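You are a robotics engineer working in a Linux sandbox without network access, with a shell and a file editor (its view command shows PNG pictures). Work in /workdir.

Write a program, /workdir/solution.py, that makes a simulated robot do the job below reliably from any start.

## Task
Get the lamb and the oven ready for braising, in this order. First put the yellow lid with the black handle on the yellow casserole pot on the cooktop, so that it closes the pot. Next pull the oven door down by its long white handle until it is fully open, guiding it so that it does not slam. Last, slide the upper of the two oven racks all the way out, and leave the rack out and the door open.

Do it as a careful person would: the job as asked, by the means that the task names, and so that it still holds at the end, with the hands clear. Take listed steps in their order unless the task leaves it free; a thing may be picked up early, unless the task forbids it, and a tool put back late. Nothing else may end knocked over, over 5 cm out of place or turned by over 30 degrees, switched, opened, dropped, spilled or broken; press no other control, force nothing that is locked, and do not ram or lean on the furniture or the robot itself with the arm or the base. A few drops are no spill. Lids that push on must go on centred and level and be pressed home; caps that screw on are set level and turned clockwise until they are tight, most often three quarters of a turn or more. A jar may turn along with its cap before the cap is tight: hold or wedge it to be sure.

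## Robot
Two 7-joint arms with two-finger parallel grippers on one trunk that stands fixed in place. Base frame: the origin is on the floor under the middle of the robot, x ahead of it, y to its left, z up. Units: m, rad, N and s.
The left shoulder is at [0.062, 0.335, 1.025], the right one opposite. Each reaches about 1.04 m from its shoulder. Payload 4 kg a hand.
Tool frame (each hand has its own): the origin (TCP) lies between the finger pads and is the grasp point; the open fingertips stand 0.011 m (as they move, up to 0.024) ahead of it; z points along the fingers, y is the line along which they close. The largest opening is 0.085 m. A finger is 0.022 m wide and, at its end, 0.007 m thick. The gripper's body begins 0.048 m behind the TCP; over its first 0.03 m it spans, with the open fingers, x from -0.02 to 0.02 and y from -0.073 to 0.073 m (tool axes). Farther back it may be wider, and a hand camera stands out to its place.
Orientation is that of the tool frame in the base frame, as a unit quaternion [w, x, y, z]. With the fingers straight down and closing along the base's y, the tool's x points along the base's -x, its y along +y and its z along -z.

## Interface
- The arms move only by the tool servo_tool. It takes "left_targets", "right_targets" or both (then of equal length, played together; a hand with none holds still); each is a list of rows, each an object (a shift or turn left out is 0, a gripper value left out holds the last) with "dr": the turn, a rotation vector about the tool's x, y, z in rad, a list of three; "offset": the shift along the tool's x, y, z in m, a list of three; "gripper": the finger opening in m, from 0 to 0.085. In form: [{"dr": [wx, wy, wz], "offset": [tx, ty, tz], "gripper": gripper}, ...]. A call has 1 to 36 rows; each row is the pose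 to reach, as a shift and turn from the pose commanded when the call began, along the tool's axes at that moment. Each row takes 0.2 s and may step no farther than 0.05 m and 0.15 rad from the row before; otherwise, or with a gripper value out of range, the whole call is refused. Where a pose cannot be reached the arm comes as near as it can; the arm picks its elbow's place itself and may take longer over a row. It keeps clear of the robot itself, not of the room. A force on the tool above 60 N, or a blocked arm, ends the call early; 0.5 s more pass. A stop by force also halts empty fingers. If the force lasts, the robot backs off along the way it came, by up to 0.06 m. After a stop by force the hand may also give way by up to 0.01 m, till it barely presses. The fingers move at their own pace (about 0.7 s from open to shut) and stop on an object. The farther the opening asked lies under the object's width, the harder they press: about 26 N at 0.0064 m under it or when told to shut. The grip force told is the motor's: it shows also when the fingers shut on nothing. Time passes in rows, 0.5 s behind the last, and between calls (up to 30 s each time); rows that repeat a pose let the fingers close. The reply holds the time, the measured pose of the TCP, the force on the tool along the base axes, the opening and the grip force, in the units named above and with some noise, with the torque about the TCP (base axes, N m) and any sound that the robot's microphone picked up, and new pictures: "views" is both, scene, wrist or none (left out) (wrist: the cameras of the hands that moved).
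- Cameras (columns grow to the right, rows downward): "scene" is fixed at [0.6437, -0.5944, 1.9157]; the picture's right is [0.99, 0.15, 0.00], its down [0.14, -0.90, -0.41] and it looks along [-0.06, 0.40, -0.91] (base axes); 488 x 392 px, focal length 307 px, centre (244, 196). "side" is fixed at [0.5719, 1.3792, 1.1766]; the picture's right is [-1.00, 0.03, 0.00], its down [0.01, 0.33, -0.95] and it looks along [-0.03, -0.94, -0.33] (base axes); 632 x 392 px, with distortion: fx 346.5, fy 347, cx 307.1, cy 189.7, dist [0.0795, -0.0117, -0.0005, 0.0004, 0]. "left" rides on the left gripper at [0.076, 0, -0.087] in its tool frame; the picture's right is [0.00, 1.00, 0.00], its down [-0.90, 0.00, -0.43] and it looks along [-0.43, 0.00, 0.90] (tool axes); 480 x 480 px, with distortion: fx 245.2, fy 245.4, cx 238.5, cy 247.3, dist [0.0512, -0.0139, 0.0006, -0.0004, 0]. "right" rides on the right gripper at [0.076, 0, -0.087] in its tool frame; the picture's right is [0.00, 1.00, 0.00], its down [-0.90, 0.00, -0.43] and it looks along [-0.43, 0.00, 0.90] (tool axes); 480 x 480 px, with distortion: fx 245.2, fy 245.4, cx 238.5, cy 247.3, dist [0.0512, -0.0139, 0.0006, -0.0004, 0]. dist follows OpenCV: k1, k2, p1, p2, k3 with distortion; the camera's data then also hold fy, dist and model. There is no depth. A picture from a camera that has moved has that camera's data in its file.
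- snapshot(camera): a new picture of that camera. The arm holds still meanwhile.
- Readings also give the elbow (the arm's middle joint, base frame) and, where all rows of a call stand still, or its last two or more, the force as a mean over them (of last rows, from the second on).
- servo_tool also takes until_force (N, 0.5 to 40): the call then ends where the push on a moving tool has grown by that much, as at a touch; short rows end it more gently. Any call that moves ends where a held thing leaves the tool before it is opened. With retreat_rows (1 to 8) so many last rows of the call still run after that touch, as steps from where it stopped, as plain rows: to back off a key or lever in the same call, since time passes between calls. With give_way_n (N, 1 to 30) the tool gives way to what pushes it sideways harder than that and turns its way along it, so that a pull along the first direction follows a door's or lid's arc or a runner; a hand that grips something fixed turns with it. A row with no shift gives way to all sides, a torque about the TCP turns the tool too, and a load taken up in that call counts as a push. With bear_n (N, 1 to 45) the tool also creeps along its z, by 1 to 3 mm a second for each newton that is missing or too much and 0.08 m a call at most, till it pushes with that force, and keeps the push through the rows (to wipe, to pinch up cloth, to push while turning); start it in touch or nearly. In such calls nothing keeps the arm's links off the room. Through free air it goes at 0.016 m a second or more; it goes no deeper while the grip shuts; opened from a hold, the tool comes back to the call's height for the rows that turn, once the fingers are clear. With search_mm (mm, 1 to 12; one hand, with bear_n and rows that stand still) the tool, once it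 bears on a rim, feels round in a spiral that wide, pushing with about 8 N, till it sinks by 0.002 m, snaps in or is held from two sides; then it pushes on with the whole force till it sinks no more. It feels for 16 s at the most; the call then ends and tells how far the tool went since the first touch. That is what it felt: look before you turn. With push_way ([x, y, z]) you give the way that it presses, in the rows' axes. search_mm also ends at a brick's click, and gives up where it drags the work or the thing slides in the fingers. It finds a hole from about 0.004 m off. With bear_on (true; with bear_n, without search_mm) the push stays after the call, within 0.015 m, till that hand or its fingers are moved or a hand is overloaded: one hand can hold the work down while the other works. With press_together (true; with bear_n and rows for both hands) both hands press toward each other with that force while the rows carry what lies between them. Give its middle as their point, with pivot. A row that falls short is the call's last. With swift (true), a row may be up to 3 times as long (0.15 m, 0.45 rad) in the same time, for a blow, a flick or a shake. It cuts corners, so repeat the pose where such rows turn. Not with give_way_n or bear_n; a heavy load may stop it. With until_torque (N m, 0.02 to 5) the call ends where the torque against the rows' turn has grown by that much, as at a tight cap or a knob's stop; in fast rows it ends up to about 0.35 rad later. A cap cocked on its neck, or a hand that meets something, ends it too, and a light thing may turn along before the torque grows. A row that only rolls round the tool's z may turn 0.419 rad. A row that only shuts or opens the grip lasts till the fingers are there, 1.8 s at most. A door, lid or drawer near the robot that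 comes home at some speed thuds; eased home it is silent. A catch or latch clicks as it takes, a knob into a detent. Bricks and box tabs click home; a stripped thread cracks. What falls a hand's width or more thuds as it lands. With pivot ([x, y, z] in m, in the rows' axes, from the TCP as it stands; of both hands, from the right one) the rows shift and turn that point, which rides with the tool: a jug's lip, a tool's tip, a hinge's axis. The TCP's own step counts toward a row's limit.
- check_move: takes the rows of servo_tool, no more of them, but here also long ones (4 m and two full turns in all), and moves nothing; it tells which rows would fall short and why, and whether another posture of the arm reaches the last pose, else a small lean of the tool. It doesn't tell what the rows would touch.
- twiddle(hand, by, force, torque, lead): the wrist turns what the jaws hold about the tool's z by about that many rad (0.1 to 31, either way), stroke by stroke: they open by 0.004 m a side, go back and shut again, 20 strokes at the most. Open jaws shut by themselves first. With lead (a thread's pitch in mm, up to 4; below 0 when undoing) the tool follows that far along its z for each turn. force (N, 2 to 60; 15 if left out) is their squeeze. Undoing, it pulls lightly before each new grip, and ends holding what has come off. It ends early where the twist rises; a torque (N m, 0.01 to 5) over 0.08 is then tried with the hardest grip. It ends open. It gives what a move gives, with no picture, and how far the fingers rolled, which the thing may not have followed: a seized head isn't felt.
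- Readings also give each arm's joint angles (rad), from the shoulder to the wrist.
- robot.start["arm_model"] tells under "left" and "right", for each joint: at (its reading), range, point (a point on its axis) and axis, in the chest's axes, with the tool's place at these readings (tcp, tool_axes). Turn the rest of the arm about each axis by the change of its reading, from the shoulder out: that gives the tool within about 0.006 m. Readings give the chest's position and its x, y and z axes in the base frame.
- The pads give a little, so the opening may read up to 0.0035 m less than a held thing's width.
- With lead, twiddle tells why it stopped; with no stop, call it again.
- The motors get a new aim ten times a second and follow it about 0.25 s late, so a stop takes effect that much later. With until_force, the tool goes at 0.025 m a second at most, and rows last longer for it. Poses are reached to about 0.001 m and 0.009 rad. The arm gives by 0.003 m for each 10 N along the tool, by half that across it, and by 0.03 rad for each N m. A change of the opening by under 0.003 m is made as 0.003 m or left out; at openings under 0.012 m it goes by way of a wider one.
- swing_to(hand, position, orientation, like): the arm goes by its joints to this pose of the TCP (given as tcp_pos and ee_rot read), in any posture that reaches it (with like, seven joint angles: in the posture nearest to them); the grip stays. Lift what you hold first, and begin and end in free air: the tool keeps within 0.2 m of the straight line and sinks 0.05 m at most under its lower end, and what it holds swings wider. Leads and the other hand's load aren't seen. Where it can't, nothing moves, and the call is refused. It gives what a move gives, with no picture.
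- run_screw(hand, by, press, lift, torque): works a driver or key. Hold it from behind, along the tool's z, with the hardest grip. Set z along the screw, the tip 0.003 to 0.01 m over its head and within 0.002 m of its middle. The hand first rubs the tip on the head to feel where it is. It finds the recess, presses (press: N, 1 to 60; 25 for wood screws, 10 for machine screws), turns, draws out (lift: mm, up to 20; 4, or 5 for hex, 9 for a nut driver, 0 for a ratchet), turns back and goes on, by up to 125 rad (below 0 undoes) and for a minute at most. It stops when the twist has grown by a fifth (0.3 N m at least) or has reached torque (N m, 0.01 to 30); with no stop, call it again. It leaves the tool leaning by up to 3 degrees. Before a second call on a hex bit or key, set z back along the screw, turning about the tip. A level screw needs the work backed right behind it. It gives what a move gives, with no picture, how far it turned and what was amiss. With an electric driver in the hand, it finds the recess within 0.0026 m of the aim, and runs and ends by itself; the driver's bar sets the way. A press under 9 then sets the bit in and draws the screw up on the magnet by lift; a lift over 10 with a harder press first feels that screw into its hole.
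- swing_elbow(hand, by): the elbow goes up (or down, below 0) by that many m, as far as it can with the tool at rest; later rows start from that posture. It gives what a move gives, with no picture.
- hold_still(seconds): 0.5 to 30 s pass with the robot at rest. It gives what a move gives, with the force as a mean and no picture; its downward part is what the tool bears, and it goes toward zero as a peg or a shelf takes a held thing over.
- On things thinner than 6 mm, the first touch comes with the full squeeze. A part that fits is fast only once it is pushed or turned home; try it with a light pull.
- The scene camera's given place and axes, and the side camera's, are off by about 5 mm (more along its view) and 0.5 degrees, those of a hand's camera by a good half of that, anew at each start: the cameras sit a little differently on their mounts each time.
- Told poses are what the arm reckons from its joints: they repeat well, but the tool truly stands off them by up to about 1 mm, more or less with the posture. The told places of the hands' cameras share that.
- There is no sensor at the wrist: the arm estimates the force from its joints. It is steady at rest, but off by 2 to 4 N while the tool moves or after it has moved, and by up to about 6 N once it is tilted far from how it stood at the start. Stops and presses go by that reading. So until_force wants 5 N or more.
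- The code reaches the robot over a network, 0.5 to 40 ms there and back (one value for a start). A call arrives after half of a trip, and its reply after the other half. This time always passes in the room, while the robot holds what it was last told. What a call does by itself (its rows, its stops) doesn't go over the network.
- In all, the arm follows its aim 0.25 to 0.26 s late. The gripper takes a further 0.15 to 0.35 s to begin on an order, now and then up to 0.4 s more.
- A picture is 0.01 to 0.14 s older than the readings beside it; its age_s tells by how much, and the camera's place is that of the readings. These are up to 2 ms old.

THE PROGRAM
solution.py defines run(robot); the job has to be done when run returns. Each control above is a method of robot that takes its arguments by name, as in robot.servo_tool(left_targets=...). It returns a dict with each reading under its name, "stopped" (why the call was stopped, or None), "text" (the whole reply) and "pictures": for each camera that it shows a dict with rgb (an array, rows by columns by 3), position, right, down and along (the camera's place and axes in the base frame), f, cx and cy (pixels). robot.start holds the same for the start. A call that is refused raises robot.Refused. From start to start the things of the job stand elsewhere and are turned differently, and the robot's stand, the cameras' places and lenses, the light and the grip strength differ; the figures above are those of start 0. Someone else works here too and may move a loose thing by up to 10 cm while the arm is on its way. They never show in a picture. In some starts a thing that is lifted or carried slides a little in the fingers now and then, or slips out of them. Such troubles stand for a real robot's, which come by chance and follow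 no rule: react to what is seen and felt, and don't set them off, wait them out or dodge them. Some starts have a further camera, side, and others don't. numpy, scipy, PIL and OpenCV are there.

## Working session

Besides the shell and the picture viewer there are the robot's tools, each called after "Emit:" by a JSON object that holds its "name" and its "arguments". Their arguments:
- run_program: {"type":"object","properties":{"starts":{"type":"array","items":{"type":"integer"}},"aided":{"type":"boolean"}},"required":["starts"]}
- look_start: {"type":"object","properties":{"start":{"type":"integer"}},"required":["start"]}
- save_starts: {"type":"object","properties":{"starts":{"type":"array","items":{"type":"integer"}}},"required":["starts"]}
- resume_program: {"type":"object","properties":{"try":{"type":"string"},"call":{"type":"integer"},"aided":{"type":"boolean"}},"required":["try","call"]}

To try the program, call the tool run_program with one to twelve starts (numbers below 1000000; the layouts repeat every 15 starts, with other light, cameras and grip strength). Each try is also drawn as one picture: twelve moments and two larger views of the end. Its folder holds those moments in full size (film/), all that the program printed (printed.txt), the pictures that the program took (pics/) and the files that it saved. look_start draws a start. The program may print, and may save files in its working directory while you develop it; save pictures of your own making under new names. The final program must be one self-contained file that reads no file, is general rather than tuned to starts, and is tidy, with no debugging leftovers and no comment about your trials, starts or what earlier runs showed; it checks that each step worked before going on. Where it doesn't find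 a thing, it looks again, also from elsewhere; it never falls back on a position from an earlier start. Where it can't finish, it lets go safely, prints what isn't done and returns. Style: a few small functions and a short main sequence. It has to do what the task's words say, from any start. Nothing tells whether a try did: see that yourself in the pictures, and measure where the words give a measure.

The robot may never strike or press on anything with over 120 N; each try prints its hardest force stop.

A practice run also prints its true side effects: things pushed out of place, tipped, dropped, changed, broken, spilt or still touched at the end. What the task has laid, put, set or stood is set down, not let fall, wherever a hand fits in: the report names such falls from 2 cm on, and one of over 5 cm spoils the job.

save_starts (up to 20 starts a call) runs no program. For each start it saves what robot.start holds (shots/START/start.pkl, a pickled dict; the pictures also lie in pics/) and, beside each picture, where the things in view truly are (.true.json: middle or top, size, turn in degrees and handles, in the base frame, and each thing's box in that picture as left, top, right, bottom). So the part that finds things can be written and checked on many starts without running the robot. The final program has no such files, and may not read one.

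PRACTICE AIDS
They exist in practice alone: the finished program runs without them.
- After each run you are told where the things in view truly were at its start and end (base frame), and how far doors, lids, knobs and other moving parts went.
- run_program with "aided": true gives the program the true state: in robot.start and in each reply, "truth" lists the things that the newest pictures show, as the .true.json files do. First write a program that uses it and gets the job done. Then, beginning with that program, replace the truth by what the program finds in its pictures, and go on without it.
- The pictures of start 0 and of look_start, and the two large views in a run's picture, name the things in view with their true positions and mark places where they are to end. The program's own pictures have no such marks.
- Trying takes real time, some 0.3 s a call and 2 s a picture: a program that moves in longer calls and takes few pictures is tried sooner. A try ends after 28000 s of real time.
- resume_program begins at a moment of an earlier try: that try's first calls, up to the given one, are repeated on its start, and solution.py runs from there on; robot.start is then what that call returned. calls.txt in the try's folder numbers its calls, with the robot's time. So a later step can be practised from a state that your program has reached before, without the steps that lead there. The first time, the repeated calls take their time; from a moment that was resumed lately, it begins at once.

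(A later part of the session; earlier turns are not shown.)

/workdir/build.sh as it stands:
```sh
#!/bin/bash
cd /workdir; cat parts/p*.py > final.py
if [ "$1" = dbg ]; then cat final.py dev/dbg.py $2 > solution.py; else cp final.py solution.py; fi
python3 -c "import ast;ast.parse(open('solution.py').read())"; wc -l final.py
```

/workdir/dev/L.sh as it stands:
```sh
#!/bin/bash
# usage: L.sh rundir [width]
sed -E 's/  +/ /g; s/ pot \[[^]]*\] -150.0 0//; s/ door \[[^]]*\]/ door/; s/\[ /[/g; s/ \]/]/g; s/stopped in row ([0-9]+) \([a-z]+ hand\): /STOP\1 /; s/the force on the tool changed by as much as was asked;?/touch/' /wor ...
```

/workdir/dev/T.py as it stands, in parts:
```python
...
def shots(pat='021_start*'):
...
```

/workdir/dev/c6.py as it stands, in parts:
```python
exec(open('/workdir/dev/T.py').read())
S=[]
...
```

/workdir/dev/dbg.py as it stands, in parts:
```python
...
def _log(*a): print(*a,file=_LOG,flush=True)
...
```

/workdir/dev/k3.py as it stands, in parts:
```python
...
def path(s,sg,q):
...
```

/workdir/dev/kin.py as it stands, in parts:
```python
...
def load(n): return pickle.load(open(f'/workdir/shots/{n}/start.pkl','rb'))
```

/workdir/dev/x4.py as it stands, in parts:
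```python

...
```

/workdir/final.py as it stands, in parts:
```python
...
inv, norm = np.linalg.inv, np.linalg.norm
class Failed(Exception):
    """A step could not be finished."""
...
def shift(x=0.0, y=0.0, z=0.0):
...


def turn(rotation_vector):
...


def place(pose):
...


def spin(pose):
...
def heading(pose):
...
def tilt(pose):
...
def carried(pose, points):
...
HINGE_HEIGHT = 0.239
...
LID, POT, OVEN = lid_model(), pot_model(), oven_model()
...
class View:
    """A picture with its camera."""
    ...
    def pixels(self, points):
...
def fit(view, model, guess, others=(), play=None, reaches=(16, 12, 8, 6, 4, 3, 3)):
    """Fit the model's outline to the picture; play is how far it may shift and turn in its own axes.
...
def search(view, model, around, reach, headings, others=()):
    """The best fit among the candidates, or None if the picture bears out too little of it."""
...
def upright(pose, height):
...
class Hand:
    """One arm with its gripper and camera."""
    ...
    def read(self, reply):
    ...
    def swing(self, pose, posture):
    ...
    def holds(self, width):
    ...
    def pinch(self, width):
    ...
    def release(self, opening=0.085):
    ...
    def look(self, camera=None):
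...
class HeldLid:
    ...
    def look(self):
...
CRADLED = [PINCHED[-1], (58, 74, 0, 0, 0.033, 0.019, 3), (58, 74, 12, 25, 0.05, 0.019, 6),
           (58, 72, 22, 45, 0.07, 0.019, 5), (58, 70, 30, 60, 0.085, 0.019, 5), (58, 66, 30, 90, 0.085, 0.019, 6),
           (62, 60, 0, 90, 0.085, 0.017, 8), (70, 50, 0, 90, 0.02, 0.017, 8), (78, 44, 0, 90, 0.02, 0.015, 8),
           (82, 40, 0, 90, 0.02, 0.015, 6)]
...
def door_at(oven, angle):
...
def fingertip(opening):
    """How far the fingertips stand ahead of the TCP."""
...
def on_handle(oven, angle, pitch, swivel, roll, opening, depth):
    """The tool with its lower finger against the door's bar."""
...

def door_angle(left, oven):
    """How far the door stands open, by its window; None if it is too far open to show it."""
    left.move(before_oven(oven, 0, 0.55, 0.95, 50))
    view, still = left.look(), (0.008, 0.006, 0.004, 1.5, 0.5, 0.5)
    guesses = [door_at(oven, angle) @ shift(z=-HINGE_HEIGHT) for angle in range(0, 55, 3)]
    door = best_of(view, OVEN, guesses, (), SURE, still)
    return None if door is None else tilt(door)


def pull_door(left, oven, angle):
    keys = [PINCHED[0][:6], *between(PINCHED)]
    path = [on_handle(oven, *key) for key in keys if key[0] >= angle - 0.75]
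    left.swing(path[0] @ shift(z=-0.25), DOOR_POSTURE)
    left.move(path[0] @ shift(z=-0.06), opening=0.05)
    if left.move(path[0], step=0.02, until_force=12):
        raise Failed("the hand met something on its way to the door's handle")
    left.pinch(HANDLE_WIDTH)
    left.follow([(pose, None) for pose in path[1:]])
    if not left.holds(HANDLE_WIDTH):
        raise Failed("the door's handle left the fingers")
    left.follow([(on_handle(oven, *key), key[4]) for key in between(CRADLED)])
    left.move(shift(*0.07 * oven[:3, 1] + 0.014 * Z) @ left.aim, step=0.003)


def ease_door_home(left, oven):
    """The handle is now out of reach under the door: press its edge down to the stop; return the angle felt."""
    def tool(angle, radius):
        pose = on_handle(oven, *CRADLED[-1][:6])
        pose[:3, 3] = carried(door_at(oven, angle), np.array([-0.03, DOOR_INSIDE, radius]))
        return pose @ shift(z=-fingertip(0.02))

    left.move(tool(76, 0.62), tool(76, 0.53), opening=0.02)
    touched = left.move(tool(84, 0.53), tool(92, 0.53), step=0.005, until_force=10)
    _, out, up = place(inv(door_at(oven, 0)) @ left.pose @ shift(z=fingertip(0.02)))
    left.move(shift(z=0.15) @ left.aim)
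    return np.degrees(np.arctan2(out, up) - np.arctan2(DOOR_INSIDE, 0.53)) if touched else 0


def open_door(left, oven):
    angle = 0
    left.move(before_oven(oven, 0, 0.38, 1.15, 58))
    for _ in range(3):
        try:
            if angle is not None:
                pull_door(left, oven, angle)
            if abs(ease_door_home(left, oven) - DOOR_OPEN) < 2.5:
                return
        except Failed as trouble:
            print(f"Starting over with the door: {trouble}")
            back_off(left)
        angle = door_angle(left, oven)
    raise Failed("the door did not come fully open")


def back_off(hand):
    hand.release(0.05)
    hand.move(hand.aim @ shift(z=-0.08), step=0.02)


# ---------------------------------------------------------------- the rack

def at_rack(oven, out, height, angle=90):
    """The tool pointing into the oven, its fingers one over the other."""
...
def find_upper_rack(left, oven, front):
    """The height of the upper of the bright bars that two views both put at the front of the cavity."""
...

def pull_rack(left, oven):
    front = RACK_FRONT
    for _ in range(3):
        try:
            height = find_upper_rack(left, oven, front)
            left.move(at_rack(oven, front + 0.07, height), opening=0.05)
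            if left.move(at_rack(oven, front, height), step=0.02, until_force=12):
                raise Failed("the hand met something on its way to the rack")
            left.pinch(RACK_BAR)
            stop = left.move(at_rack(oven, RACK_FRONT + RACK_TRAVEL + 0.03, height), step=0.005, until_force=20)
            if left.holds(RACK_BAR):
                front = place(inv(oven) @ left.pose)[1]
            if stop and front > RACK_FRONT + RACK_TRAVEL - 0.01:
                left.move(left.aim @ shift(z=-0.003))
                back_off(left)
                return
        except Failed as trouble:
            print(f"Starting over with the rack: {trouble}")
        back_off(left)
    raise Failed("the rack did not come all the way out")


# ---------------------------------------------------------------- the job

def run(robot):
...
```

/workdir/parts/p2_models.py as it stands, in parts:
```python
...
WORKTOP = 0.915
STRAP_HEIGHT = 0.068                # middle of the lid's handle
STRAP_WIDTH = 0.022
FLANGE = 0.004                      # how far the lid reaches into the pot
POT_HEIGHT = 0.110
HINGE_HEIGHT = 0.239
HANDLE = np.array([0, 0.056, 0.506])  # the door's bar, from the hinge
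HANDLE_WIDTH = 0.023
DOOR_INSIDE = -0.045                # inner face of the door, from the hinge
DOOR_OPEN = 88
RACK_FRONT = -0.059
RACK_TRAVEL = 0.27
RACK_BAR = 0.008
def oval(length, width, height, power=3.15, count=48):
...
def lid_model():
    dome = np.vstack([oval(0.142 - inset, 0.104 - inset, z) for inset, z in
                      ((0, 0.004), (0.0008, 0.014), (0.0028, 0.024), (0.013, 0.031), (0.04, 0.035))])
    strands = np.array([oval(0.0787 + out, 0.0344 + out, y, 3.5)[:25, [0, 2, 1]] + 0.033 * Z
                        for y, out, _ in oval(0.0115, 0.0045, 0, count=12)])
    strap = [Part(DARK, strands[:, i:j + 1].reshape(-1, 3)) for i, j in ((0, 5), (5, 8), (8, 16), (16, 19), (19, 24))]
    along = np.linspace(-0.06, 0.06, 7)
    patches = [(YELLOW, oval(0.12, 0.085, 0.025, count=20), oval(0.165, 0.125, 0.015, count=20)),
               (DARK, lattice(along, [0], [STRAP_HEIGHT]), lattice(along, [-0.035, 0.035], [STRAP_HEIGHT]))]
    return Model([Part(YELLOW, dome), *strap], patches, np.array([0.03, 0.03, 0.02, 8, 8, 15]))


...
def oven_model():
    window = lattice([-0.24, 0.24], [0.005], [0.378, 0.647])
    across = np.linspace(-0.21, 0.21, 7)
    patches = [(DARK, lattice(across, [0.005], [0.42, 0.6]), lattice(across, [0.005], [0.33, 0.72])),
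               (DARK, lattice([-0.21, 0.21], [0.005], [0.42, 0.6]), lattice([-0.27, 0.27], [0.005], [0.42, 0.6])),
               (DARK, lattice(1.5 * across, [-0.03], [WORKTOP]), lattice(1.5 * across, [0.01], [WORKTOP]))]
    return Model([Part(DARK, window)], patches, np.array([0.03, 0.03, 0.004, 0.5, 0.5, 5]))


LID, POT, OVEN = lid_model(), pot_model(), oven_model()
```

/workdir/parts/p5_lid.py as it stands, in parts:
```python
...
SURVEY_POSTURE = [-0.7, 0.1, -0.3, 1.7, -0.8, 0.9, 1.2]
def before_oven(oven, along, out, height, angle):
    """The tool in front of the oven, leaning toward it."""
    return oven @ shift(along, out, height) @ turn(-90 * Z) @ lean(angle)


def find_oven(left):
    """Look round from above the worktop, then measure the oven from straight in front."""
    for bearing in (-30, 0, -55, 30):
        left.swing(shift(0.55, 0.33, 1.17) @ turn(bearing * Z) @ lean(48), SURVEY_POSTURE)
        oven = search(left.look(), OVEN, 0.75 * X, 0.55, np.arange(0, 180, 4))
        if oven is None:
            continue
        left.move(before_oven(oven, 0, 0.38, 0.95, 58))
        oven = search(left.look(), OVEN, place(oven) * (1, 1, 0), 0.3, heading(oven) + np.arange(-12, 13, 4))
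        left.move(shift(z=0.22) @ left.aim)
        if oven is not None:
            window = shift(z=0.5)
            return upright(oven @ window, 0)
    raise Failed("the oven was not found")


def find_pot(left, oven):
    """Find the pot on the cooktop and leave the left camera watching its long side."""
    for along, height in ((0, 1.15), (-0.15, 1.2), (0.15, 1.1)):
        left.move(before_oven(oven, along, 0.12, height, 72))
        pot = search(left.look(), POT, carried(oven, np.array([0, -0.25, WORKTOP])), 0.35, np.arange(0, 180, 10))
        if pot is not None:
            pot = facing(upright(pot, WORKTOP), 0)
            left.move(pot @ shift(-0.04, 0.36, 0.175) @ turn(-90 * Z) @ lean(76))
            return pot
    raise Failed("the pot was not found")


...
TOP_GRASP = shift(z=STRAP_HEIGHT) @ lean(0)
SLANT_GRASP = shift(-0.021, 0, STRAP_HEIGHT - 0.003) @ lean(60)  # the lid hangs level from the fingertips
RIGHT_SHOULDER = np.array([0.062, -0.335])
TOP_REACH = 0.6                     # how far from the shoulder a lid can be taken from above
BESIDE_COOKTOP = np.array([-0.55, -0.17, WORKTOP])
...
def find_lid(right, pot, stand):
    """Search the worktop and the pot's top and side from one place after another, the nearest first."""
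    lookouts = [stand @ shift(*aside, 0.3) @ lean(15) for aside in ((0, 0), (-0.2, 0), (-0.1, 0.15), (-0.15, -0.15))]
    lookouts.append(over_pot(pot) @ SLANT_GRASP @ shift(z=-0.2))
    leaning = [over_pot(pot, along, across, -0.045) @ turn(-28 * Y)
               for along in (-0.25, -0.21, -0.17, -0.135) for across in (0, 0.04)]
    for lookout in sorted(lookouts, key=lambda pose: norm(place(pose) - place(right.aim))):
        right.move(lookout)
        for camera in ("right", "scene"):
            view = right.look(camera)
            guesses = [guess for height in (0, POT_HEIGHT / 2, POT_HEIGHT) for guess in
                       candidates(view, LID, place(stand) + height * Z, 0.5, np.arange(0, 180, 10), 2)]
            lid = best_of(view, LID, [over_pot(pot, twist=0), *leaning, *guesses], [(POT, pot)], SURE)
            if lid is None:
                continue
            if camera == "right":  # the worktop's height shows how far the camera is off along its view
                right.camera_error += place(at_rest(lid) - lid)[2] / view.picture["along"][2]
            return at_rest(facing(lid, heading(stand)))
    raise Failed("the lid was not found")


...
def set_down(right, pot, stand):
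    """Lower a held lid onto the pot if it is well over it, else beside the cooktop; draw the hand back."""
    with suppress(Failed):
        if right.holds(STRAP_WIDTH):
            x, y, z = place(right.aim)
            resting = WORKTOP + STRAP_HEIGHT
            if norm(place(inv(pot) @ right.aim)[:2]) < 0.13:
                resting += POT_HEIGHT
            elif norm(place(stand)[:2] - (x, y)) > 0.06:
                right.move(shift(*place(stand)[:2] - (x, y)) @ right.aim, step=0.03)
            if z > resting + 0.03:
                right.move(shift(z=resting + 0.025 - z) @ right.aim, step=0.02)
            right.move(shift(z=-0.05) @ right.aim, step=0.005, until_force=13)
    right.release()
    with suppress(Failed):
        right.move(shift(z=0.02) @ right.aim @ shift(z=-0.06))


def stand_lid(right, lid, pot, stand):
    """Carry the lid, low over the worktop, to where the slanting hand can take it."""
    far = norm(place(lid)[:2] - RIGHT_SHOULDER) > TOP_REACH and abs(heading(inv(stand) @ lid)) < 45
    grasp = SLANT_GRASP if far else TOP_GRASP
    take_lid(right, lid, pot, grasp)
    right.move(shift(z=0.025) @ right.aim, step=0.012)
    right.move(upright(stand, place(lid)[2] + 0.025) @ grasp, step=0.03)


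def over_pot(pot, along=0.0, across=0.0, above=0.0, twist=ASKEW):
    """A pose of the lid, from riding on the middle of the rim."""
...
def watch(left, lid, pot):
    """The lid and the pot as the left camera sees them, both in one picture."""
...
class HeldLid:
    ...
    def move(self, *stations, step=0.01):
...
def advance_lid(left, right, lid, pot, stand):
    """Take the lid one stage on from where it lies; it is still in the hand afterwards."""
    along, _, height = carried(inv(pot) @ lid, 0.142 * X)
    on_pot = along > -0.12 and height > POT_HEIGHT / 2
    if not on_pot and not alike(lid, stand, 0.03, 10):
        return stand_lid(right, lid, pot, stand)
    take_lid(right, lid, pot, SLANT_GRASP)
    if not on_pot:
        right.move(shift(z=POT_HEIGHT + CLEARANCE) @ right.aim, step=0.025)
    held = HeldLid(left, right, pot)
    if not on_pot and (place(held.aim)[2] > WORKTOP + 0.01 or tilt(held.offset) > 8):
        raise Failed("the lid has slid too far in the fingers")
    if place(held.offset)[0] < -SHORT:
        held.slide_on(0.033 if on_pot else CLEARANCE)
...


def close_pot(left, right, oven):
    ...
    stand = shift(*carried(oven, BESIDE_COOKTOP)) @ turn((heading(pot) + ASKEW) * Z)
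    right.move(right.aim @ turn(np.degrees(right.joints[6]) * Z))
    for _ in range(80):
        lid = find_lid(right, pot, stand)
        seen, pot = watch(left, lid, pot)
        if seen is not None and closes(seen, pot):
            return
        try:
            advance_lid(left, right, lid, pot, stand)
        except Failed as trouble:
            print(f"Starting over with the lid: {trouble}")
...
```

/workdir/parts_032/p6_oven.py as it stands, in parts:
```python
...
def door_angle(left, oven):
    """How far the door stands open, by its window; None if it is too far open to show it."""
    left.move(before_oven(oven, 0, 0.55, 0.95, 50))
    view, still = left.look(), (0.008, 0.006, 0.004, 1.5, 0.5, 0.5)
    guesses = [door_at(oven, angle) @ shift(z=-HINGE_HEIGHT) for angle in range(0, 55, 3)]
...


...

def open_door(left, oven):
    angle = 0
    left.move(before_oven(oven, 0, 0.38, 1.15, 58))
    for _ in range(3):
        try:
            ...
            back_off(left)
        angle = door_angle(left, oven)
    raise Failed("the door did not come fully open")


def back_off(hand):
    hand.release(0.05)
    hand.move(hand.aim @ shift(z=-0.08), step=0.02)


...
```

```bash
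cd /workdir && cp -r parts parts_before_040 && cat > /tmp/ed.py <<'EOF'
import sys
def sub(f, a, b):
    p='/workdir/'+f; s=open(p).read()
    assert s.count(a)==1, (f, a, s.count(a))
    open(p,'w').write(s.replace(a,b))
m='parts/p2_models.py'; l='parts/p5_lid.py'; o='parts/p6_oven.py'
sub(m,'STRAP_HEIGHT = 0.068 ','LID_NOSE = 0.142                    # half the lid\'s length\nSTRAP_HEIGHT = 0.068 ')
sub(m,'HINGE_HEIGHT = 0.239\n','HINGE_HEIGHT = 0.239\nWINDOW_HEIGHT = 0.5125              # middle of the door\'s window\n')
sub(m,'oval(0.142 - inset, 0.104','oval(LID_NOSE - inset, 0.104')
sub(m,'[0.378, 0.647])','[WINDOW_HEIGHT - 0.1345, WINDOW_HEIGHT + 0.1345])')
sub(l,'''            window = shift(z=0.5)
            return upright(oven @ window, 0)''','''            return upright(oven @ shift(z=WINDOW_HEIGHT), 0)''')
sub(l,'def find_pot(left, oven):','def find_pot(left, oven, others=()):')
sub(l,'''    for along, height in ((0, 1.15), (-0.15, 1.2), (0.15, 1.1)):
''','''    cooktop = carried(oven, np.array([0, -0.25, WORKTOP]))
    for along, height in ((0, 1.15), (-0.15, 1.2), (0.15, 1.1)):
''')
sub(l,'POT, carried(oven, np.array([0, -0.25, WORKTOP])), 0.35, np.arange(0, 180, 10))','POT, cooktop, 0.35, np.arange(0, 180, 10), others)')
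sub(l,'TOP_REACH = 0.6 ','TOP_REACH = 0.62')
sub(l,'''    far = norm(place(lid)[:2] - RIGHT_SHOULDER) > TOP_REACH and abs(heading(inv(stand) @ lid)) < 45
    grasp = SLANT_GRASP if far else TOP_GRASP
''','''    grasp = TOP_GRASP if norm(place(lid)[:2] - RIGHT_SHOULDER) < TOP_REACH else SLANT_GRASP
''')
sub(l,'''        right.move(lookout)
''','''        with suppress(Failed):
            right.move(lookout)
''')
sub(l,'0.142 * X','LID_NOSE * X')
sub(l,'''    right.move(right.aim @ turn(np.degrees(right.joints[6]) * Z))
''','''    right.move(right.aim @ turn(np.degrees(right.joints[6]) * Z))  # wrist to the middle of its range
''')
sub(l,'''        seen, pot = watch(left, lid, pot)
        if seen is not None and closes''','''        try:
            seen, pot = watch(left, lid, pot)
        except Failed:
            pot = find_pot(left, oven, [(LID, lid)])
            continue
        if seen is not None and closes''')
sub(o,'''    left.move(before_oven(oven, 0, 0.55, 0.95, 50))
    view, still''','''    lookout = before_oven(oven, 0, 0.55, 0.95, 50)
    with suppress(Failed):
        left.move(shift(*place(lookout) - place(left.aim)) @ left.aim)
    left.swing(lookout, SURVEY_POSTURE)
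    view, still''')
sub(o,'''def open_door(left, oven):
    angle = 0
''','''def open_door(left, oven):
    """Open the door; return the oven's pose, which is measured anew if the handle was missed."""
    angle = 0
''')
sub(o,'''< 2.5:
                return
''','''< 2.5:
                return oven
''')
sub(o,'''        angle = door_angle(left, oven)
    raise''','''        angle = door_angle(left, oven)
        if angle is not None and angle < 5:
            oven, angle = find_oven(left), 0
    raise''')
sub(o,'''    hand.release(0.05)
    hand.move(hand.aim @ shift(z=-0.08), step=0.02)
''','''    """Let go of a bar and draw the hand straight back from it."""
    with suppress(Failed):
        hand.release(np.clip(hand.opening, 0.05, 0.085))
        hand.move(hand.aim @ shift(z=-0.08), step=0.02)
''')
sub(o,'''        open_door(left, oven)
        to_do''','''        oven = open_door(left, oven)
        to_do''')
open('/workdir/dev/dbg.py','a').write('''
_ocl=closes
def closes(lid,pot):
    off=inv(over_pot(pot, above=-FLANGE, twist=0)) @ lid; r=_ocl(lid,pot)
    if norm(place(off))<0.03: _log('      CLOSES',r,np.round(1000*place(off),1),np.round(spin(off),1))
    return r
''')
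print('ok')
EOF
python3 /tmp/ed.py && ./build.sh dbg dev/x4.py && grep -n "TOP_REACH =" parts/p5_lid.py
```

```text
ok
764 final.py
48:TOP_REACH = 0.62                    # how far from the shoulder a lid can be taken from above
```

Emit:
{"name": "run_program", "arguments": {"starts": [71,65,54,47], "aided": true}}

```text
start 71: the program ran to its end; ended at 195 s after 66 calls; force stops 0; side effects: none; picture: runs/040_start71/film.png
truly, at the start (base frame, m): casserole lid middle [0.458, -0.363, 0.952], turned -66.0 degrees; casserole pot middle [0.958, -0.345, 0.97], turned -150.0 degrees; oven door middle [0.869, 0.092, 0.516], turned to -0.0 degrees (shut 0.0, open 88.0); front right burner knob middle [0.632, -0.109, 0.848], turned to 0.0 degrees (shut 0.0, open 190.0)
truly, at the end (base frame, m): casserole lid middle [0.458, -0.363, 0.952], turned -66.0 degrees; casserole pot middle [0.958, -0.345, 0.97], turned -150.0 degrees; oven door middle [0.663, 0.298, 0.263], turned to 88.0 degrees (shut 0.0, open 88.0); upper oven rack middle [0.875, 0.086, 0.596], slid to 0.2697 (shut 0.0, open 0.27); oven dial middle [0.851, 0.111, 0.848], turned to 0.0 degrees (shut 0.0, open 240.0); back right burner knob middle [0.703, -0.038, 0.848], turned to 0.0 degrees (shut 0.0, open 190.0); front right burner knob middle [0.632, -0.109, 0.848], turned to 0.0 degrees (shut 0.0, open 190.0)
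truly, parts that move: oven door turns from 0 (shut) to 88 (open) degrees: -0 at the start, -0 to 88 on the way, 88 at the end; front right burner knob turns from 0 (shut) to 190 (open) degrees: 0 at the start, 0 to 0 on the way, 0 at the end; oven dial turns from 0 (shut) to 240 (open) degrees: 0 at the start, 0 to 0 on the way, 0 at the end; back left burner knob turns from 0 (shut) to 190 (open) degrees: 0 at the start, 0 to 0 on the way, 0 at the end; back right burner knob turns from 0 (shut) to 190 (open) degrees: 0 at the start, 0 to 0 on the way, 0 at the end; front left burner knob turns from 0 (shut) to 190 (open) degrees: 0 at the start, 0 to 0 on the way, 0 at the end; upper oven rack slides from 0 (shut) to 270 (open) mm: 0 at the start, 0 to 269.7 on the way, 269.7 at the end; lower oven rack slides from 0 (shut) to 270 (open) mm: 0 at the start, 0 to 0 on the way, 0 at the end
Starting over with the door: forced a
Starting over with the door: the hand met something on its way to the door's handle
Starting over with the rack: forced c
FAILED the rack did not come all the way out

start 65: the program ran to its end; ended at 124 s after 36 calls; force stops 0; side effects: none; picture: runs/040_start65/film.png
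truly, at the start (base frame, m): casserole lid middle [0.454, -0.287, 0.952], turned 55.0 degrees; casserole pot middle [0.922, -0.38, 0.97], turned -150.0 degrees; oven door middle [0.834, 0.057, 0.516], turned to -0.0 degrees (shut 0.0, open 88.0); front right burner knob middle [0.597, -0.144, 0.848], turned to 0.0 degrees (shut 0.0, open 190.0)
truly, at the end (base frame, m): casserole lid middle [0.454, -0.287, 0.952], turned 55.0 degrees; casserole pot middle [0.922, -0.38, 0.97], turned -150.0 degrees; oven door middle [0.628, 0.262, 0.265], turned to 87.5 degrees (shut 0.0, open 88.0); upper oven rack middle [1.031, -0.139, 0.596], slid to 0.0 (shut 0.0, open 0.27); front right burner knob middle [0.597, -0.144, 0.848], turned to 0.0 degrees (shut 0.0, open 190.0)
truly, parts that move: oven door turns from 0 (shut) to 88 (open) degrees: -0 at the start, -0 to 87.5 on the way, 87.5 at the end; front right burner knob turns from 0 (shut) to 190 (open) degrees: 0 at the start, 0 to 0 on the way, 0 at the end; oven dial turns from 0 (shut) to 240 (open) degrees: 0 at the start, 0 to 0 on the way, 0 at the end; back right burner knob turns from 0 (shut) to 190 (open) degrees: 0 at the start, 0 to 0 on the way, 0 at the end; back left burner knob turns from 0 (shut) to 190 (open) degrees: 0 at the start, 0 to 0 on the way, 0 at the end; front left burner knob turns from 0 (shut) to 190 (open) degrees: 0 at the start, 0 to 0 on the way, 0 at the end; upper oven rack slides from 0 (shut) to 270 (open) mm: 0 at the start, 0 to 0 on the way, 0 at the end
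Starting over with the door: forced b
Starting over with the door: the left fingers shut to 0.000 m, not to 0.023 m
Starting over with the door: the left fingers shut to 0.000 m, not to 0.023 m
FAILED the door did not come fully open

start 54: the program ran to its end; ended at 128 s after 34 calls; force stops 0; side effects: none; picture: runs/040_start54/film.png
truly, at the start (base frame, m): casserole lid middle [0.447, -0.454, 0.952], turned 46.0 degrees; casserole pot middle [0.958, -0.345, 0.97], turned -150.0 degrees; oven door middle [0.869, 0.092, 0.516], turned to -0.0 degrees (shut 0.0, open 88.0); front right burner knob middle [0.632, -0.109, 0.848], turned to 0.0 degrees (shut 0.0, open 190.0)
truly, at the end (base frame, m): casserole lid middle [0.447, -0.454, 0.952], turned 46.0 degrees; casserole pot middle [0.958, -0.345, 0.97], turned -150.0 degrees; oven door middle [0.663, 0.298, 0.263], turned to 88.0 degrees (shut 0.0, open 88.0); upper oven rack middle [1.066, -0.104, 0.596], slid to 0.0 (shut 0.0, open 0.27); front right burner knob middle [0.632, -0.109, 0.848], turned to 0.0 degrees (shut 0.0, open 190.0)
truly, parts that move: oven door turns from 0 (shut) to 88 (open) degrees: -0 at the start, -0 to 88 on the way, 88 at the end; front right burner knob turns from 0 (shut) to 190 (open) degrees: 0 at the start, 0 to 0 on the way, 0 at the end; oven dial turns from 0 (shut) to 240 (open) degrees: 0 at the start, 0 to 0 on the way, 0 at the end; back left burner knob turns from 0 (shut) to 190 (open) degrees: 0 at the start, 0 to 0 on the way, 0 at the end; back right burner knob turns from 0 (shut) to 190 (open) degrees: 0 at the start, 0 to 0 on the way, 0 at the end; front left burner knob turns from 0 (shut) to 190 (open) degrees: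 0 at the start, 0 to 0 on the way, 0 at the end; upper oven rack slides from 0 (shut) to 270 (open) mm: 0 at the start, 0 to 0 on the way, 0 at the end
Starting over with the door: forced a
Starting over with the door: the left fingers shut to 0.000 m, not to 0.023 m
Starting over with the door: the left fingers shut to 0.000 m, not to 0.023 m
FAILED the door did not come fully open

start 47: the program ran to its end; ended at 143 s after 45 calls; force stops 0; side effects: none; picture: runs/040_start47/film.png
truly, at the start (base frame, m): casserole lid middle [0.444, -0.477, 0.952], turned 148.0 degrees; casserole pot middle [0.958, -0.345, 0.97], turned -150.0 degrees; oven door middle [0.869, 0.092, 0.516], turned to -0.0 degrees (shut 0.0, open 88.0); front right burner knob middle [0.632, -0.109, 0.848], turned to 0.0 degrees (shut 0.0, open 190.0)
truly, at the end (base frame, m): casserole lid middle [0.444, -0.477, 0.952], turned 148.0 degrees; casserole pot middle [0.958, -0.345, 0.97], turned -150.0 degrees; oven door middle [0.663, 0.298, 0.263], turned to 88.0 degrees (shut 0.0, open 88.0); upper oven rack middle [0.875, 0.087, 0.596], slid to 0.27 (shut 0.0, open 0.27); oven dial middle [0.851, 0.111, 0.848], turned to 0.0 degrees (shut 0.0, open 240.0); back right burner knob middle [0.703, -0.038, 0.848], turned to 0.0 degrees (shut 0.0, open 190.0); front right burner knob middle [0.632, -0.109, 0.848], turned to 0.0 degrees (shut 0.0, open 190.0); back left burner knob middle [1.0, 0.259, 0.848], turned to 0.0 degrees (shut 0.0, open 190.0)
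truly, parts that move: oven door turns from 0 (shut) to 88 (open) degrees: -0 at the start, -0 to 88 on the way, 88 at the end; front right burner knob turns from 0 (shut) to 190 (open) degrees: 0 at the start, 0 to 0 on the way, 0 at the end; oven dial turns from 0 (shut) to 240 (open) degrees: 0 at the start, 0 to 0 on the way, 0 at the end; back left burner knob turns from 0 (shut) to 190 (open) degrees: 0 at the start, 0 to 0 on the way, 0 at the end; back right burner knob turns from 0 (shut) to 190 (open) degrees: 0 at the start, 0 to 0 on the way, 0 at the end; front left burner knob turns from 0 (shut) to 190 (open) degrees: 0 at the start, 0 to 0 on the way, 0 at the end; upper oven rack slides from 0 (shut) to 270 (open) mm: 0 at the start, 0 to 270 on the way, 270 at the end; lower oven rack slides from 0 (shut) to 270 (open) mm: 0 at the start, 0 to 0 on the way, 0 at the end
Starting over with the door: the left fingers shut to 0.000 m, not to 0.023 m
done
```

```bash
cd /workdir && for s in 71 65 54; do echo == $s; dev/L.sh 040_start$s 200 | tail -n +12 | sed -E 's/ q=\[[^]]*\]//; s/lid \[[^]]*\] [-0-9. ]*//' ; done | cut -c1-150
```

```text
== 71
 29.9 l _follow p=[0.7988 0.1229 0.7461] F=[1.2 2. 1.5] op=0.0215 g24 
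 34.4 l _follow p=[0.6241 0.2944 0.658] F=[-8.8 0.6 13.9] op=0.0215 g24 
 36.1 l _follow p=[0.6242 0.2944 0.6581] F=[0.2 1.1 0.4] op=0.0505 g0 
 37.4 l _follow p=[0.5769 0.3453 0.6904] F=[-0.2 1.9 0.4] op=0.0505 g0 
 39.7 l _follow p=[0.4747 0.489 0.9459] F=[-0.2 0.7 -0.3] op=0.0505 g0 
 51.9 l door_angle p=[0.4724 0.4915 0.9505] F=[-0.5 -0.4 -0.7] op=0.0505 g0 
 LOOK 2 left door_angle door 29.1 rack [1.066, -0.104, 0.596] 0.0
 oven [0.9477 0.0151 0.0342] 45.1 32.2 [0.85 0.8 0.61 0.58 0.54 0.54 0.51 0.49 0.48 0.43 0.42 0.41 0.4 0.37 0.36 0.3 0.29 0.28 0.26] 0.65
 63.2 l pull_door p=[0.4636 0.458 0.7648] F=[-1.5 1.1 1.2] op=0.0505 g0 
 65.4 l _follow p=[0.5807 0.3422 0.6717] F=[-1.2 0.8 -0.9] op=0.0505 g0 
 68.2 l _follow p=[0.6076 0.3163 0.6513] F=[-0.7 1.8 0.5] op=0.0508 g0 STOP4 touch the c
 69.0 l _follow p=[0.6076 0.3163 0.6509] F=[-0.3 1.2 1.8] op=0.0508 g1 
 71.0 l _follow p=[0.5589 0.3637 0.69] F=[0.6 1.5 -0.2] op=0.0505 g0 
 73.2 l _follow p=[0.4736 0.4891 0.9506] F=[0.2 -0.4 -1.3] op=0.0505 g0 
 85.5 l door_angle p=[0.4728 0.4915 0.9501] F=[-1.3 1. -0.3] op=0.0505 g0 
 LOOK 3 left door_angle door 29.1 rack [1.066, -0.104, 0.596] 0.0
 oven [0.9471 0.0158 0.0337] 44.9 32.0 [0.79 0.79 0.61 0.61 0.51 0.5 0.48 0.48 0.41 0.4 0.4 0.36 0.34 0.33 0.32 0.3 0.3 0.28 0.25] 0.65
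 96.8 l pull_door p=[0.464 0.4584 0.7648] F=[-1.4 0.1 1.8] op=0.0505 g0 
 99.1 l _follow p=[0.5818 0.3419 0.6723] F=[-1.5 0.5 -0.8] op=0.0505 g0 
 102.0 l _follow p=[0.6194 0.3047 0.6453] F=[-0.7 1.8 2.6] op=0.0513 g2 
 103.1 l _follow p=[0.6177 0.3068 0.645] F=[-4. 2.3 6.2] op=0.0215 g23 
 107.2 l _follow p=[0.513 0.4108 0.4596] F=[0.1 2.7 1.5] op=0.0215 g24 
 115.0 l _follow p=[0.4895 0.4345 0.3832] F=[-0.7 1.6 -1.1] op=0.0603 g0 
 119.3 l _follow p=[0.4646 0.4604 0.2463] F=[0.3 1.5 1.4] op=0.0197 g0 
 125.3 l _follow p=[0.415 0.5088 0.2599] F=[-0.4 0.5 0.6] op=0.0197 g0 
 127.5 l _follow p=[0.4745 0.449 0.4288] F=[-1.6 1.6 -1.1] op=0.0197 g0 
 133.0 l _follow p=[0.4573 0.4667 0.3201] F=[1.4 0.2 2.9] op=0.0197 g0 STOP25 touch the 
 134.3 l _follow p=[0.4575 0.4659 0.4701] F=[0.3 0.9 -2.4] op=0.0197 g0 
 137.6 l _follow p=[0.5992 0.2233 0.6793] F=[-1.6 3.2 0.8] op=0.0853 g0 
 LOOK 4 left find_upper_rack door 88.0 rack [1.066, -0.104, 0.596] 0.0
 138.8 l _follow p=[0.5989 0.2233 0.5793] F=[0. 1.3 1.3] op=0.0853 g0 
 LOOK 5 left find_upper_rack door 88.0 rack [1.066, -0.104, 0.596] 0.0
 140.8 l _follow p=[0.782 0.0394 0.5935] F=[-0.9 1.1 0.4] op=0.0505 g0 
 144.2 l _follow p=[0.8317 -0.0104 0.5936] F=[0.6 0.1 -0.2] op=0.0505 g0 
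 145.9 l _follow p=[0.8322 -0.0106 0.5957] F=[-0.8 -0.5 1.3] op=0.0081 g23 
 152.5 l _follow p=[0.7268 0.0952 0.5955] F=[2.8 -2. 3.8] op=0.0081 g24 
 154.2 l _follow p=[0.7265 0.0952 0.5949] F=[1.9 0.3 0.5] op=0.0508 g0 
 155.7 l _follow p=[0.669 0.1531 0.5941] F=[0.9 -1.8 -0.5] op=0.0505 g0 
 157.2 l _follow p=[0.598 0.2234 0.6798] F=[-0.8 1.3 -0.2] op=0.0853 g0 
 LOOK 6 left find_upper_rack door 88.0 rack [0.961, 0.001, 0.596] 0.1489
 158.3 l _follow p=[0.5986 0.2233 0.579] F=[-1.8 1. 1.3] op=0.0853 g0 
 LOOK 7 left find_upper_rack door 88.0 rack [0.961, 0.001, 0.596] 0.1489
 160.3 l _follow p=[0.7822 0.0405 0.5906] F=[-1.8 2.2 0.2] op=0.0505 g0 
 163.6 l _follow p=[0.8308 -0.0087 0.5906] F=[-2.4 2.2 -0.6] op=0.0505 g0 
 165.3 l _follow p=[0.8323 -0.0101 0.5957] F=[-2.8 1.4 3.6] op=0.0081 g24 
 173.1 l _follow p=[0.7067 0.1159 0.5955] F=[0.6 -3.1 6.1] op=0.0081 g24 
 176.2 l _follow p=[0.6712 0.1507 0.5956] F=[0. -0.1 -0.4] op=0.0081 g24 STOP13 touch the 
 177.7 l _follow p=[0.6714 0.151 0.5954] F=[-1. 0.7 -0.5] op=0.0499 g0 
 179.3 l _follow p=[0.6141 0.2079 0.5959] F=[-0.8 0.4 -0.4] op=0.0499 g0 
 181.2 l _follow p=[0.4375 0.3843 0.6822] F=[-0.6 0.8 -1.] op=0.0853 g0 
 LOOK 8 left find_upper_rack door 88.0 rack [0.878, 0.084, 0.596] 0.2661
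 182.3 l _follow p=[0.4381 0.3847 0.5809] F=[-1.5 0.8 0.3] op=0.0853 g0 
 LOOK 9 left find_upper_rack door 88.0 rack [0.878, 0.084, 0.596] 0.2661
 185.1 l _follow p=[0.6216 0.2007 0.5886] F=[-2.1 2.1 0.1] op=0.0499 g0 
 188.4 l _follow p=[0.6708 0.1518 0.5882] F=[-1.8 2.6 0.3] op=0.0499 g0 
 190.1 l _follow p=[0.6724 0.1512 0.5953] F=[-5.7 0.8 9.2] op=0.0081 g24 
 191.5 l _follow p=[0.6688 0.1544 0.5953] F=[-0.7 1. 0.] op=0.0081 g24 STOP4 touch the c
 192.8 l _follow p=[0.6687 0.1543 0.5954] F=[-1. 0.6 0.1] op=0.0499 g0 
 194.5 l _follow p=[0.612 0.2111 0.5945] F=[0.6 -0.3 -0.6] op=0.0499 g0 
== 65
 28.3 l _follow p=[0.7594 0.0847 0.7476] F=[-0.6 0.8 1.4] op=0.0215 g42 
 36.0 l _follow p=[0.4866 0.3576 0.4954] F=[2.9 3.7 1.] op=0.0215 g42 
 37.1 l _follow p=[0.4735 0.3705 0.4599] F=[3.7 4.3 1.1] op=0.0215 g43 
 42.0 l _follow p=[0.46 0.3725 0.448] F=[-4.1 -1.3 -9.9] op=0.0847 g0 
 42.8 l _follow p=[0.46 0.3725 0.4482] F=[-3.7 -2.4 -10.5] op=0.0847 g0 
 44.4 l _follow p=[0.4467 0.4478 0.4782] F=[0.1 -0.3 0.3] op=0.0853 g0 
 47.3 l _follow p=[0.4231 0.4513 0.9547] F=[0. 0.1 0.1] op=0.0853 g0 
 56.2 l door_angle p=[0.4302 0.4525 0.9503] F=[-0.2 -1.3 -0.4] op=0.0853 g0 
 LOOK 2 left door_angle door 87.5 rack [1.031, -0.139, 0.596] 0.0
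 oven [0.9255 -0.039 0.0512] 45.3 33.3 [0.85 0.74 0.74 0.74 0.57 0.54 0.52 0.5 0.45 0.42 0.41 0.4 0.31 0.28 0.28 0.28 0.24 0. 0.] 0.65
 67.0 l pull_door p=[0.4132 0.4274 0.7541] F=[0.5 -0.9 -0.1] op=0.0853 g0 
 68.5 l _follow p=[0.5315 0.3088 0.6626] F=[0. 0.2 0.1] op=0.0499 g0 
 71.4 l _follow p=[0.5681 0.2717 0.6349] F=[0. 0.4 0.9] op=0.0499 g0 
 72.8 l _follow p=[0.5684 0.2715 0.6348] F=[0.2 0.4 0.9] op=0.0 g33 
 74.3 l _follow p=[0.5684 0.2715 0.6349] F=[0.2 0.4 0.9] op=0.0505 g0 
 75.6 l _follow p=[0.5183 0.3215 0.6736] F=[2.1 -2.4 0.] op=0.0505 g0 
 77.8 l _follow p=[0.4291 0.454 0.9488] F=[0.1 -1.2 -2.9] op=0.0505 g0 
 89.9 l door_angle p=[0.4297 0.4528 0.95] F=[-1. -3.1 -1.6] op=0.0505 g0 
 LOOK 3 left door_angle door 87.5 rack [1.031, -0.139, 0.596] 0.0
 oven [0.9254 -0.039 0.0512] 45.3 33.3 [0.87 0.74 0.74 0.73 0.59 0.59 0.54 0.51 0.44 0.4 0.4 0.4 0.31 0.28 0.28 0.28 0.27 0.02 0.] 0.65
 100.7 l pull_door p=[0.4128 0.4271 0.7538] F=[0.6 -2.5 0.2] op=0.0505 g0 
 102.4 l _follow p=[0.5324 0.3101 0.6636] F=[-0.1 -0.3 0.] op=0.0505 g0 
 105.3 l _follow p=[0.5693 0.2732 0.6344] F=[-1. -0.5 2.4] op=0.0505 g0 
 106.8 l _follow p=[0.5694 0.2734 0.6346] F=[-1.1 -0.3 2.4] op=0.0 g33 
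 108.1 l _follow p=[0.5694 0.2734 0.6346] F=[-1.1 -0.3 2.3] op=0.0505 g0 
 109.6 l _follow p=[0.5193 0.3231 0.673] F=[0.6 -1.7 1.] op=0.0505 g0 
 111.9 l _follow p=[0.4291 0.4535 0.9489] F=[0.5 -1.5 -0.9] op=0.0505 g0 
 124.0 l door_angle p=[0.4299 0.4528 0.9496] F=[0.5 -1. 0.6] op=0.0505 g0 
 LOOK 4 left door_angle door 87.5 rack [1.031, -0.139, 0.596] 0.0
 oven [0.9257 -0.0392 0.0514] 45.3 33.3 [0.85 0.75 0.74 0.74 0.61 0.6 0.52 0.51 0.45 0.42 0.41 0.4 0.31 0.28 0.28 0.28 0.28 0.06 0.] 0.65
== 54
 31.1 l _follow p=[0.7969 0.1191 0.7448] F=[-2.5 1.7 1.] op=0.0216 g34 
 38.6 l _follow p=[0.5291 0.386 0.5063] F=[1.1 6.7 1.8] op=0.0216 g34 
 40.3 l _follow p=[0.5269 0.3873 0.5017] F=[1. 2.7 -6.4] op=0.0484 g0 
 42.0 l _follow p=[0.476 0.4355 0.5313] F=[1.6 0. 2.] op=0.0501 g0 
 44.9 l _follow p=[0.4748 0.4786 0.9545] F=[2.3 -0.4 2.1] op=0.0501 g0 
 56.8 l door_angle p=[0.47 0.4864 0.95] F=[1.1 -0.3 1.7] op=0.0501 g0 
 LOOK 2 left door_angle door 88.0 rack [1.066, -0.104, 0.596] 0.0
 oven [0.9649 -0.0052 0.0506] 45.1 33.3 [0.87 0.74 0.73 0.6 0.58 0.55 0.5 0.45 0.43 0.42 0.42 0.41 0.41 0.31 0.28 0.28 0.28 0.02 0.] 0.65
 68.0 l pull_door p=[0.4533 0.4606 0.7539] F=[2.2 0. 1.4] op=0.0501 g0 
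 69.5 l _follow p=[0.5715 0.3428 0.6634] F=[1.5 1.9 1.4] op=0.0501 g0 
 72.5 l _follow p=[0.6089 0.3049 0.6345] F=[1.5 1.8 2.7] op=0.0501 g0 
 73.8 l _follow p=[0.6091 0.3058 0.6345] F=[2.3 0.7 2.] op=0.0 g26 
 75.1 l _follow p=[0.6091 0.3058 0.6345] F=[2.4 0.7 2.] op=0.0504 g0 
 76.6 l _follow p=[0.5589 0.355 0.6736] F=[0.9 1. 0.4] op=0.0504 g0 
 78.9 l _follow p=[0.4698 0.4845 0.9517] F=[2. 0.6 1.8] op=0.0504 g0 
 91.2 l door_angle p=[0.4699 0.4857 0.95] F=[1.3 0.2 2.] op=0.0504 g0 
 LOOK 3 left door_angle door 88.0 rack [1.066, -0.104, 0.596] 0.0
 oven [0.9649 -0.0054 0.0507] 45.2 33.4 [0.87 0.74 0.73 0.58 0.58 0.52 0.51 0.5 0.46 0.43 0.42 0.42 0.42 0.31 0.28 0.28 0.28 0.06 0.] 0.65
 102.5 l pull_door p=[0.4531 0.4605 0.7537] F=[2.4 -0.3 2.2] op=0.0504 g0 
 104.1 l _follow p=[0.5715 0.3418 0.6636] F=[1.2 0.4 1.9] op=0.0504 g0 
 107.0 l _follow p=[0.6078 0.3042 0.6351] F=[1. 0.9 2.5] op=0.0504 g0 
 108.5 l _follow p=[0.608 0.3047 0.6354] F=[0.9 0.7 2.2] op=0.0 g26 
 110.0 l _follow p=[0.608 0.3046 0.6355] F=[0.8 0.7 2.3] op=0.0496 g0 
 111.5 l _follow p=[0.5585 0.3546 0.6735] F=[1.6 -0.8 1.5] op=0.0496 g0 
 114.4 l _follow p=[0.4721 0.4856 0.9493] F=[0.8 1.3 1.7] op=0.0496 g0 
 127.5 l door_angle p=[0.4702 0.4853 0.9497] F=[0.2 0.3 1.3] op=0.0496 g0 
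 LOOK 4 left door_angle door 88.0 rack [1.066, -0.104, 0.596] 0.0
 oven [0.9644 -0.005 0.0503] 45.3 33.3 [0.84 0.84 0.74 0.71 0.6 0.59 0.53 0.5 0.44 0.43 0.42 0.42 0.41 0.36 0.31 0.28 0.28 0.28 0.01] 0.65
```

```bash
cd /workdir && cat > dev/da.py <<'EOF'
import sys,pickle; sys.path.insert(0,'/workdir')
from final import *
from PIL import Image
ims=[]
for run,k in (('040_start71',2),('040_start65',2),('040_start47',2)):
    S=pickle.load(open(f'/workdir/runs/{run}/shots.pkl','rb'))
    v=View(S[1]['pic'],True)
    oven=search(v,OVEN,0.8*X,0.4,np.arange(30,60,4)); oven=upright(oven@shift(z=WINDOW_HEIGHT),0)
    view=View(S[k]['pic'],True); still=(0.008, 0.006, 0.004, 1.5, 0.5, 0.5)
    R=[(a,)+fit(view,OVEN,door_at(oven,a)@shift(z=-HINGE_HEIGHT),(),still) for a in range(0,55,3)]
    a,door,sh=max(R,key=lambda r:r[2])
    _,out,up=place(inv(door_at(oven,0))@door@shift(z=WINDOW_HEIGHT))
    print(run,a,sh,tilt(door),np.degrees(np.arctan2(out,up)),np.hypot(out,up))
    im=S[k]['pic']['rgb'].copy(); px=view.pixels(carried(door,OVEN.parts[0].points))[[0,1,3,2]]
    cv2.polylines(im,[np.int32(px)],True,(255,0,0),1); ims.append(im)
Image.fromarray(np.hstack(ims)).save('/workdir/dev/da.png')
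EOF
python3 dev/da.py
```

```text
040_start71 30 0.8518518518518519 32.16382827580575 33.23007391049101 0.2737848320580195
040_start65 36 0.8536585365853658 33.25869383681683 28.941954600112982 0.2751320529439828
040_start47 0 1.0 0.033729893460734246 -0.27558222745499567 0.2711550998062133
```

View /workdir/dev/da.png

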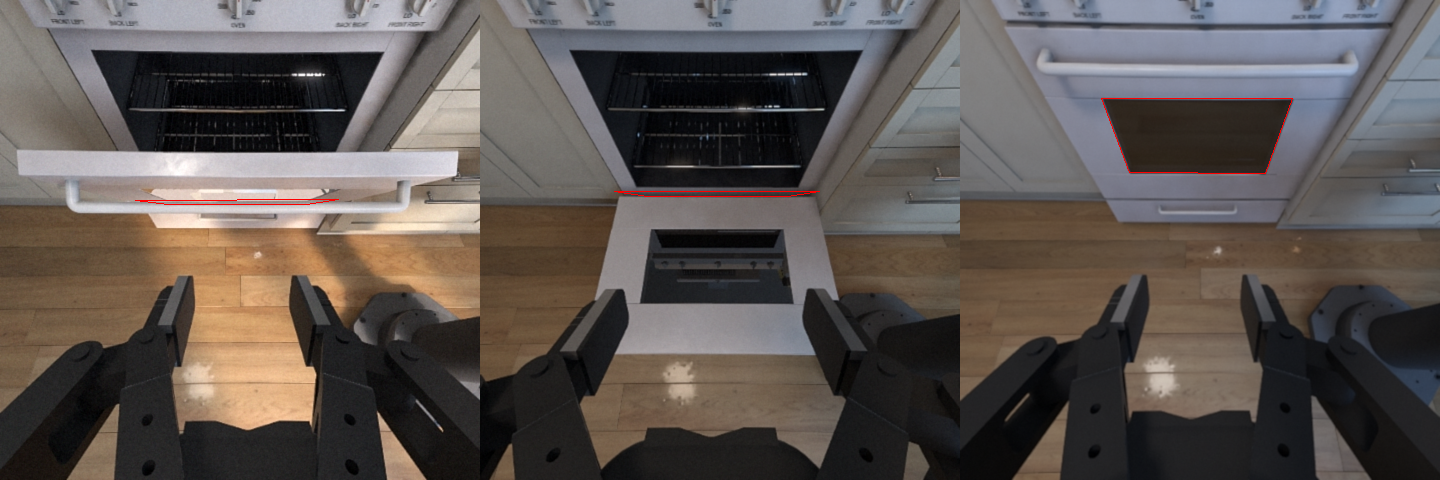

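```bash
cd /workdir && cat > /tmp/ed.py <<'EOF'
p='/workdir/parts/p6_oven.py'; s=open(p).read()
def cut(s,a,b,new):
    i=s.index(a); j=s.index(b,i); return s[:i]+new+s[j:]
s=cut(s,'def door_angle(','def pull_door(','''def door_angle(oven, pose, point):
    """How far the door stands open if that point of it is at the pose."""
    _, out, up = place(inv(door_at(oven, 0)) @ pose)
    return np.degrees(np.arctan2(out, up) - np.arctan2(point[1], point[2]))


def back_off(hand):
    """Let go of a bar and draw the hand straight back from it."""
    with suppress(Failed):
        hand.release(np.clip(hand.opening, 0.05, 0.085))
        hand.move(hand.aim @ shift(z=-0.08), step=0.02)


''')
s=cut(s,'def ease_door_home(','# ---------------------------------------------------------------- the rack','''def ease_door_home(left, oven):
    """The handle is now out of reach under the door: press its edge down to the stop; return the angle felt."""
    def tool(angle, point):
        pose = on_handle(oven, *CRADLED[-1][:6])
        pose[:3, 3] = carried(door_at(oven, angle), point)
        return pose @ shift(z=-fingertip(0.02))

    left.move(tool(76, DOOR_EDGE + 0.09 * Z), tool(76, DOOR_EDGE), opening=0.02)
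    touched = left.move(tool(84, DOOR_EDGE), tool(92, DOOR_EDGE), step=0.005, until_force=10)
    angle = door_angle(oven, left.pose @ shift(z=fingertip(0.02)), DOOR_EDGE)
    left.move(shift(z=0.15) @ left.aim)
    return angle if touched else 0


def open_door(left, oven):
    """Open the door; return the oven's pose, which is measured anew if the handle was missed."""
    angle = 0
    left.move(before_oven(oven, 0, 0.38, 1.15, 58))
    for _ in range(4):
        try:
            if angle < DOOR_SINKS:
                pull_door(left, oven, angle)
            angle = ease_door_home(left, oven)
            if abs(angle - DOOR_OPEN) < 2.5:
                return oven
        except Failed as trouble:
            print(f"Starting over with the door: {trouble}")
            angle = door_angle(oven, left.pose, HANDLE)
            back_off(left)
            if angle < 6:
                left.move(left.aim @ shift(z=-0.17))
                oven, angle = find_oven(left), 0
    raise Failed("the door did not come fully open")


''')
s=cut(s,'def pull_rack(','# ---------------------------------------------------------------- the job','''def pull_rack(left, oven):
    """Draw the upper rack out by its front bar till the hand feels its stop."""
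    front, all_out = RACK_FRONT, RACK_FRONT + RACK_TRAVEL
    for _ in range(4):
        at_stop = False
        try:
            height = find_upper_rack(left, oven, front)
            left.move(at_rack(oven, front + 0.07, height), opening=0.05)
            if left.move(at_rack(oven, front, height), step=0.02, until_force=12):
                raise Failed("the hand met something on its way to the rack")
            left.pinch(RACK_BAR)
            at_stop = left.move(at_rack(oven, all_out + 0.03, height), step=0.005, until_force=20)
            left.move(left.aim @ shift(z=-0.003))  # the hand gives way a little at a stop
        except Failed as trouble:
            print(f"Starting over with the rack: {trouble}")
        if left.holds(RACK_BAR):
            front = place(inv(oven) @ left.pose)[1]
        back_off(left)
        if at_stop and front > all_out - 0.01:
            return
    raise Failed("the rack did not come all the way out")


''')
open(p,'w').write(s)
p='/workdir/parts/p2_models.py'; s=open(p).read()
a='DOOR_INSIDE = -0.045                # inner face of the door, from the hinge\nDOOR_OPEN = 88\n'
assert a in s
s=s.replace(a,'''DOOR_EDGE = np.array([-0.03, -0.045, 0.53])  # near the top of its inner face
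DOOR_SINKS = 45                     # beyond this the door goes down by its own weight
DOOR_OPEN = 88
''')
open(p,'w').write(s); print('ok')
EOF
python3 /tmp/ed.py && cat > dev/x4.py <<'EOF'

# ---- experiment: door and rack alone, with forced troubles
import os as _os
_N=int(_os.getcwd().split('start')[-1]); _of=Hand.follow; _done=set()
def _follow(self,path,**o):
    who=_in.stack(0)[1].function; who2=_in.stack(0)[2].function
    key=None
    if who=='pull_door' and len(path)==39: key,cut='a',{71:26,54:29,58:32,47:4}.get(_N)
    if _N==65 and who=='pull_door' and len(path)==55: key,cut='b',22
    if _N in(71,65) and who2=='pull_rack' and len(path)>40: key,cut='c',30
    if key and cut and key not in _done:
        _done.add(key); _of(self,path[:cut],**o); raise Failed('forced '+key)
    return _of(self,path,**o)
Hand.follow=_follow
_obo=back_off
def back_off(hand):
    _obo(hand); hand.look()
def run(robot):
    left = Hand(robot, "left")
    oven=find_oven(left)
    if _N==47: oven=oven@shift(0,0.035)
    try:
        oven=open_door(left,oven); pull_rack(left,oven); left.move(shift(z=0.2) @ left.aim); print('done')
    except Failed as e: print('FAILED',e)
EOF
./build.sh dbg dev/x4.py; grep -n DOOR_INSIDE final.py
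```

```text
ok
762 final.py
```

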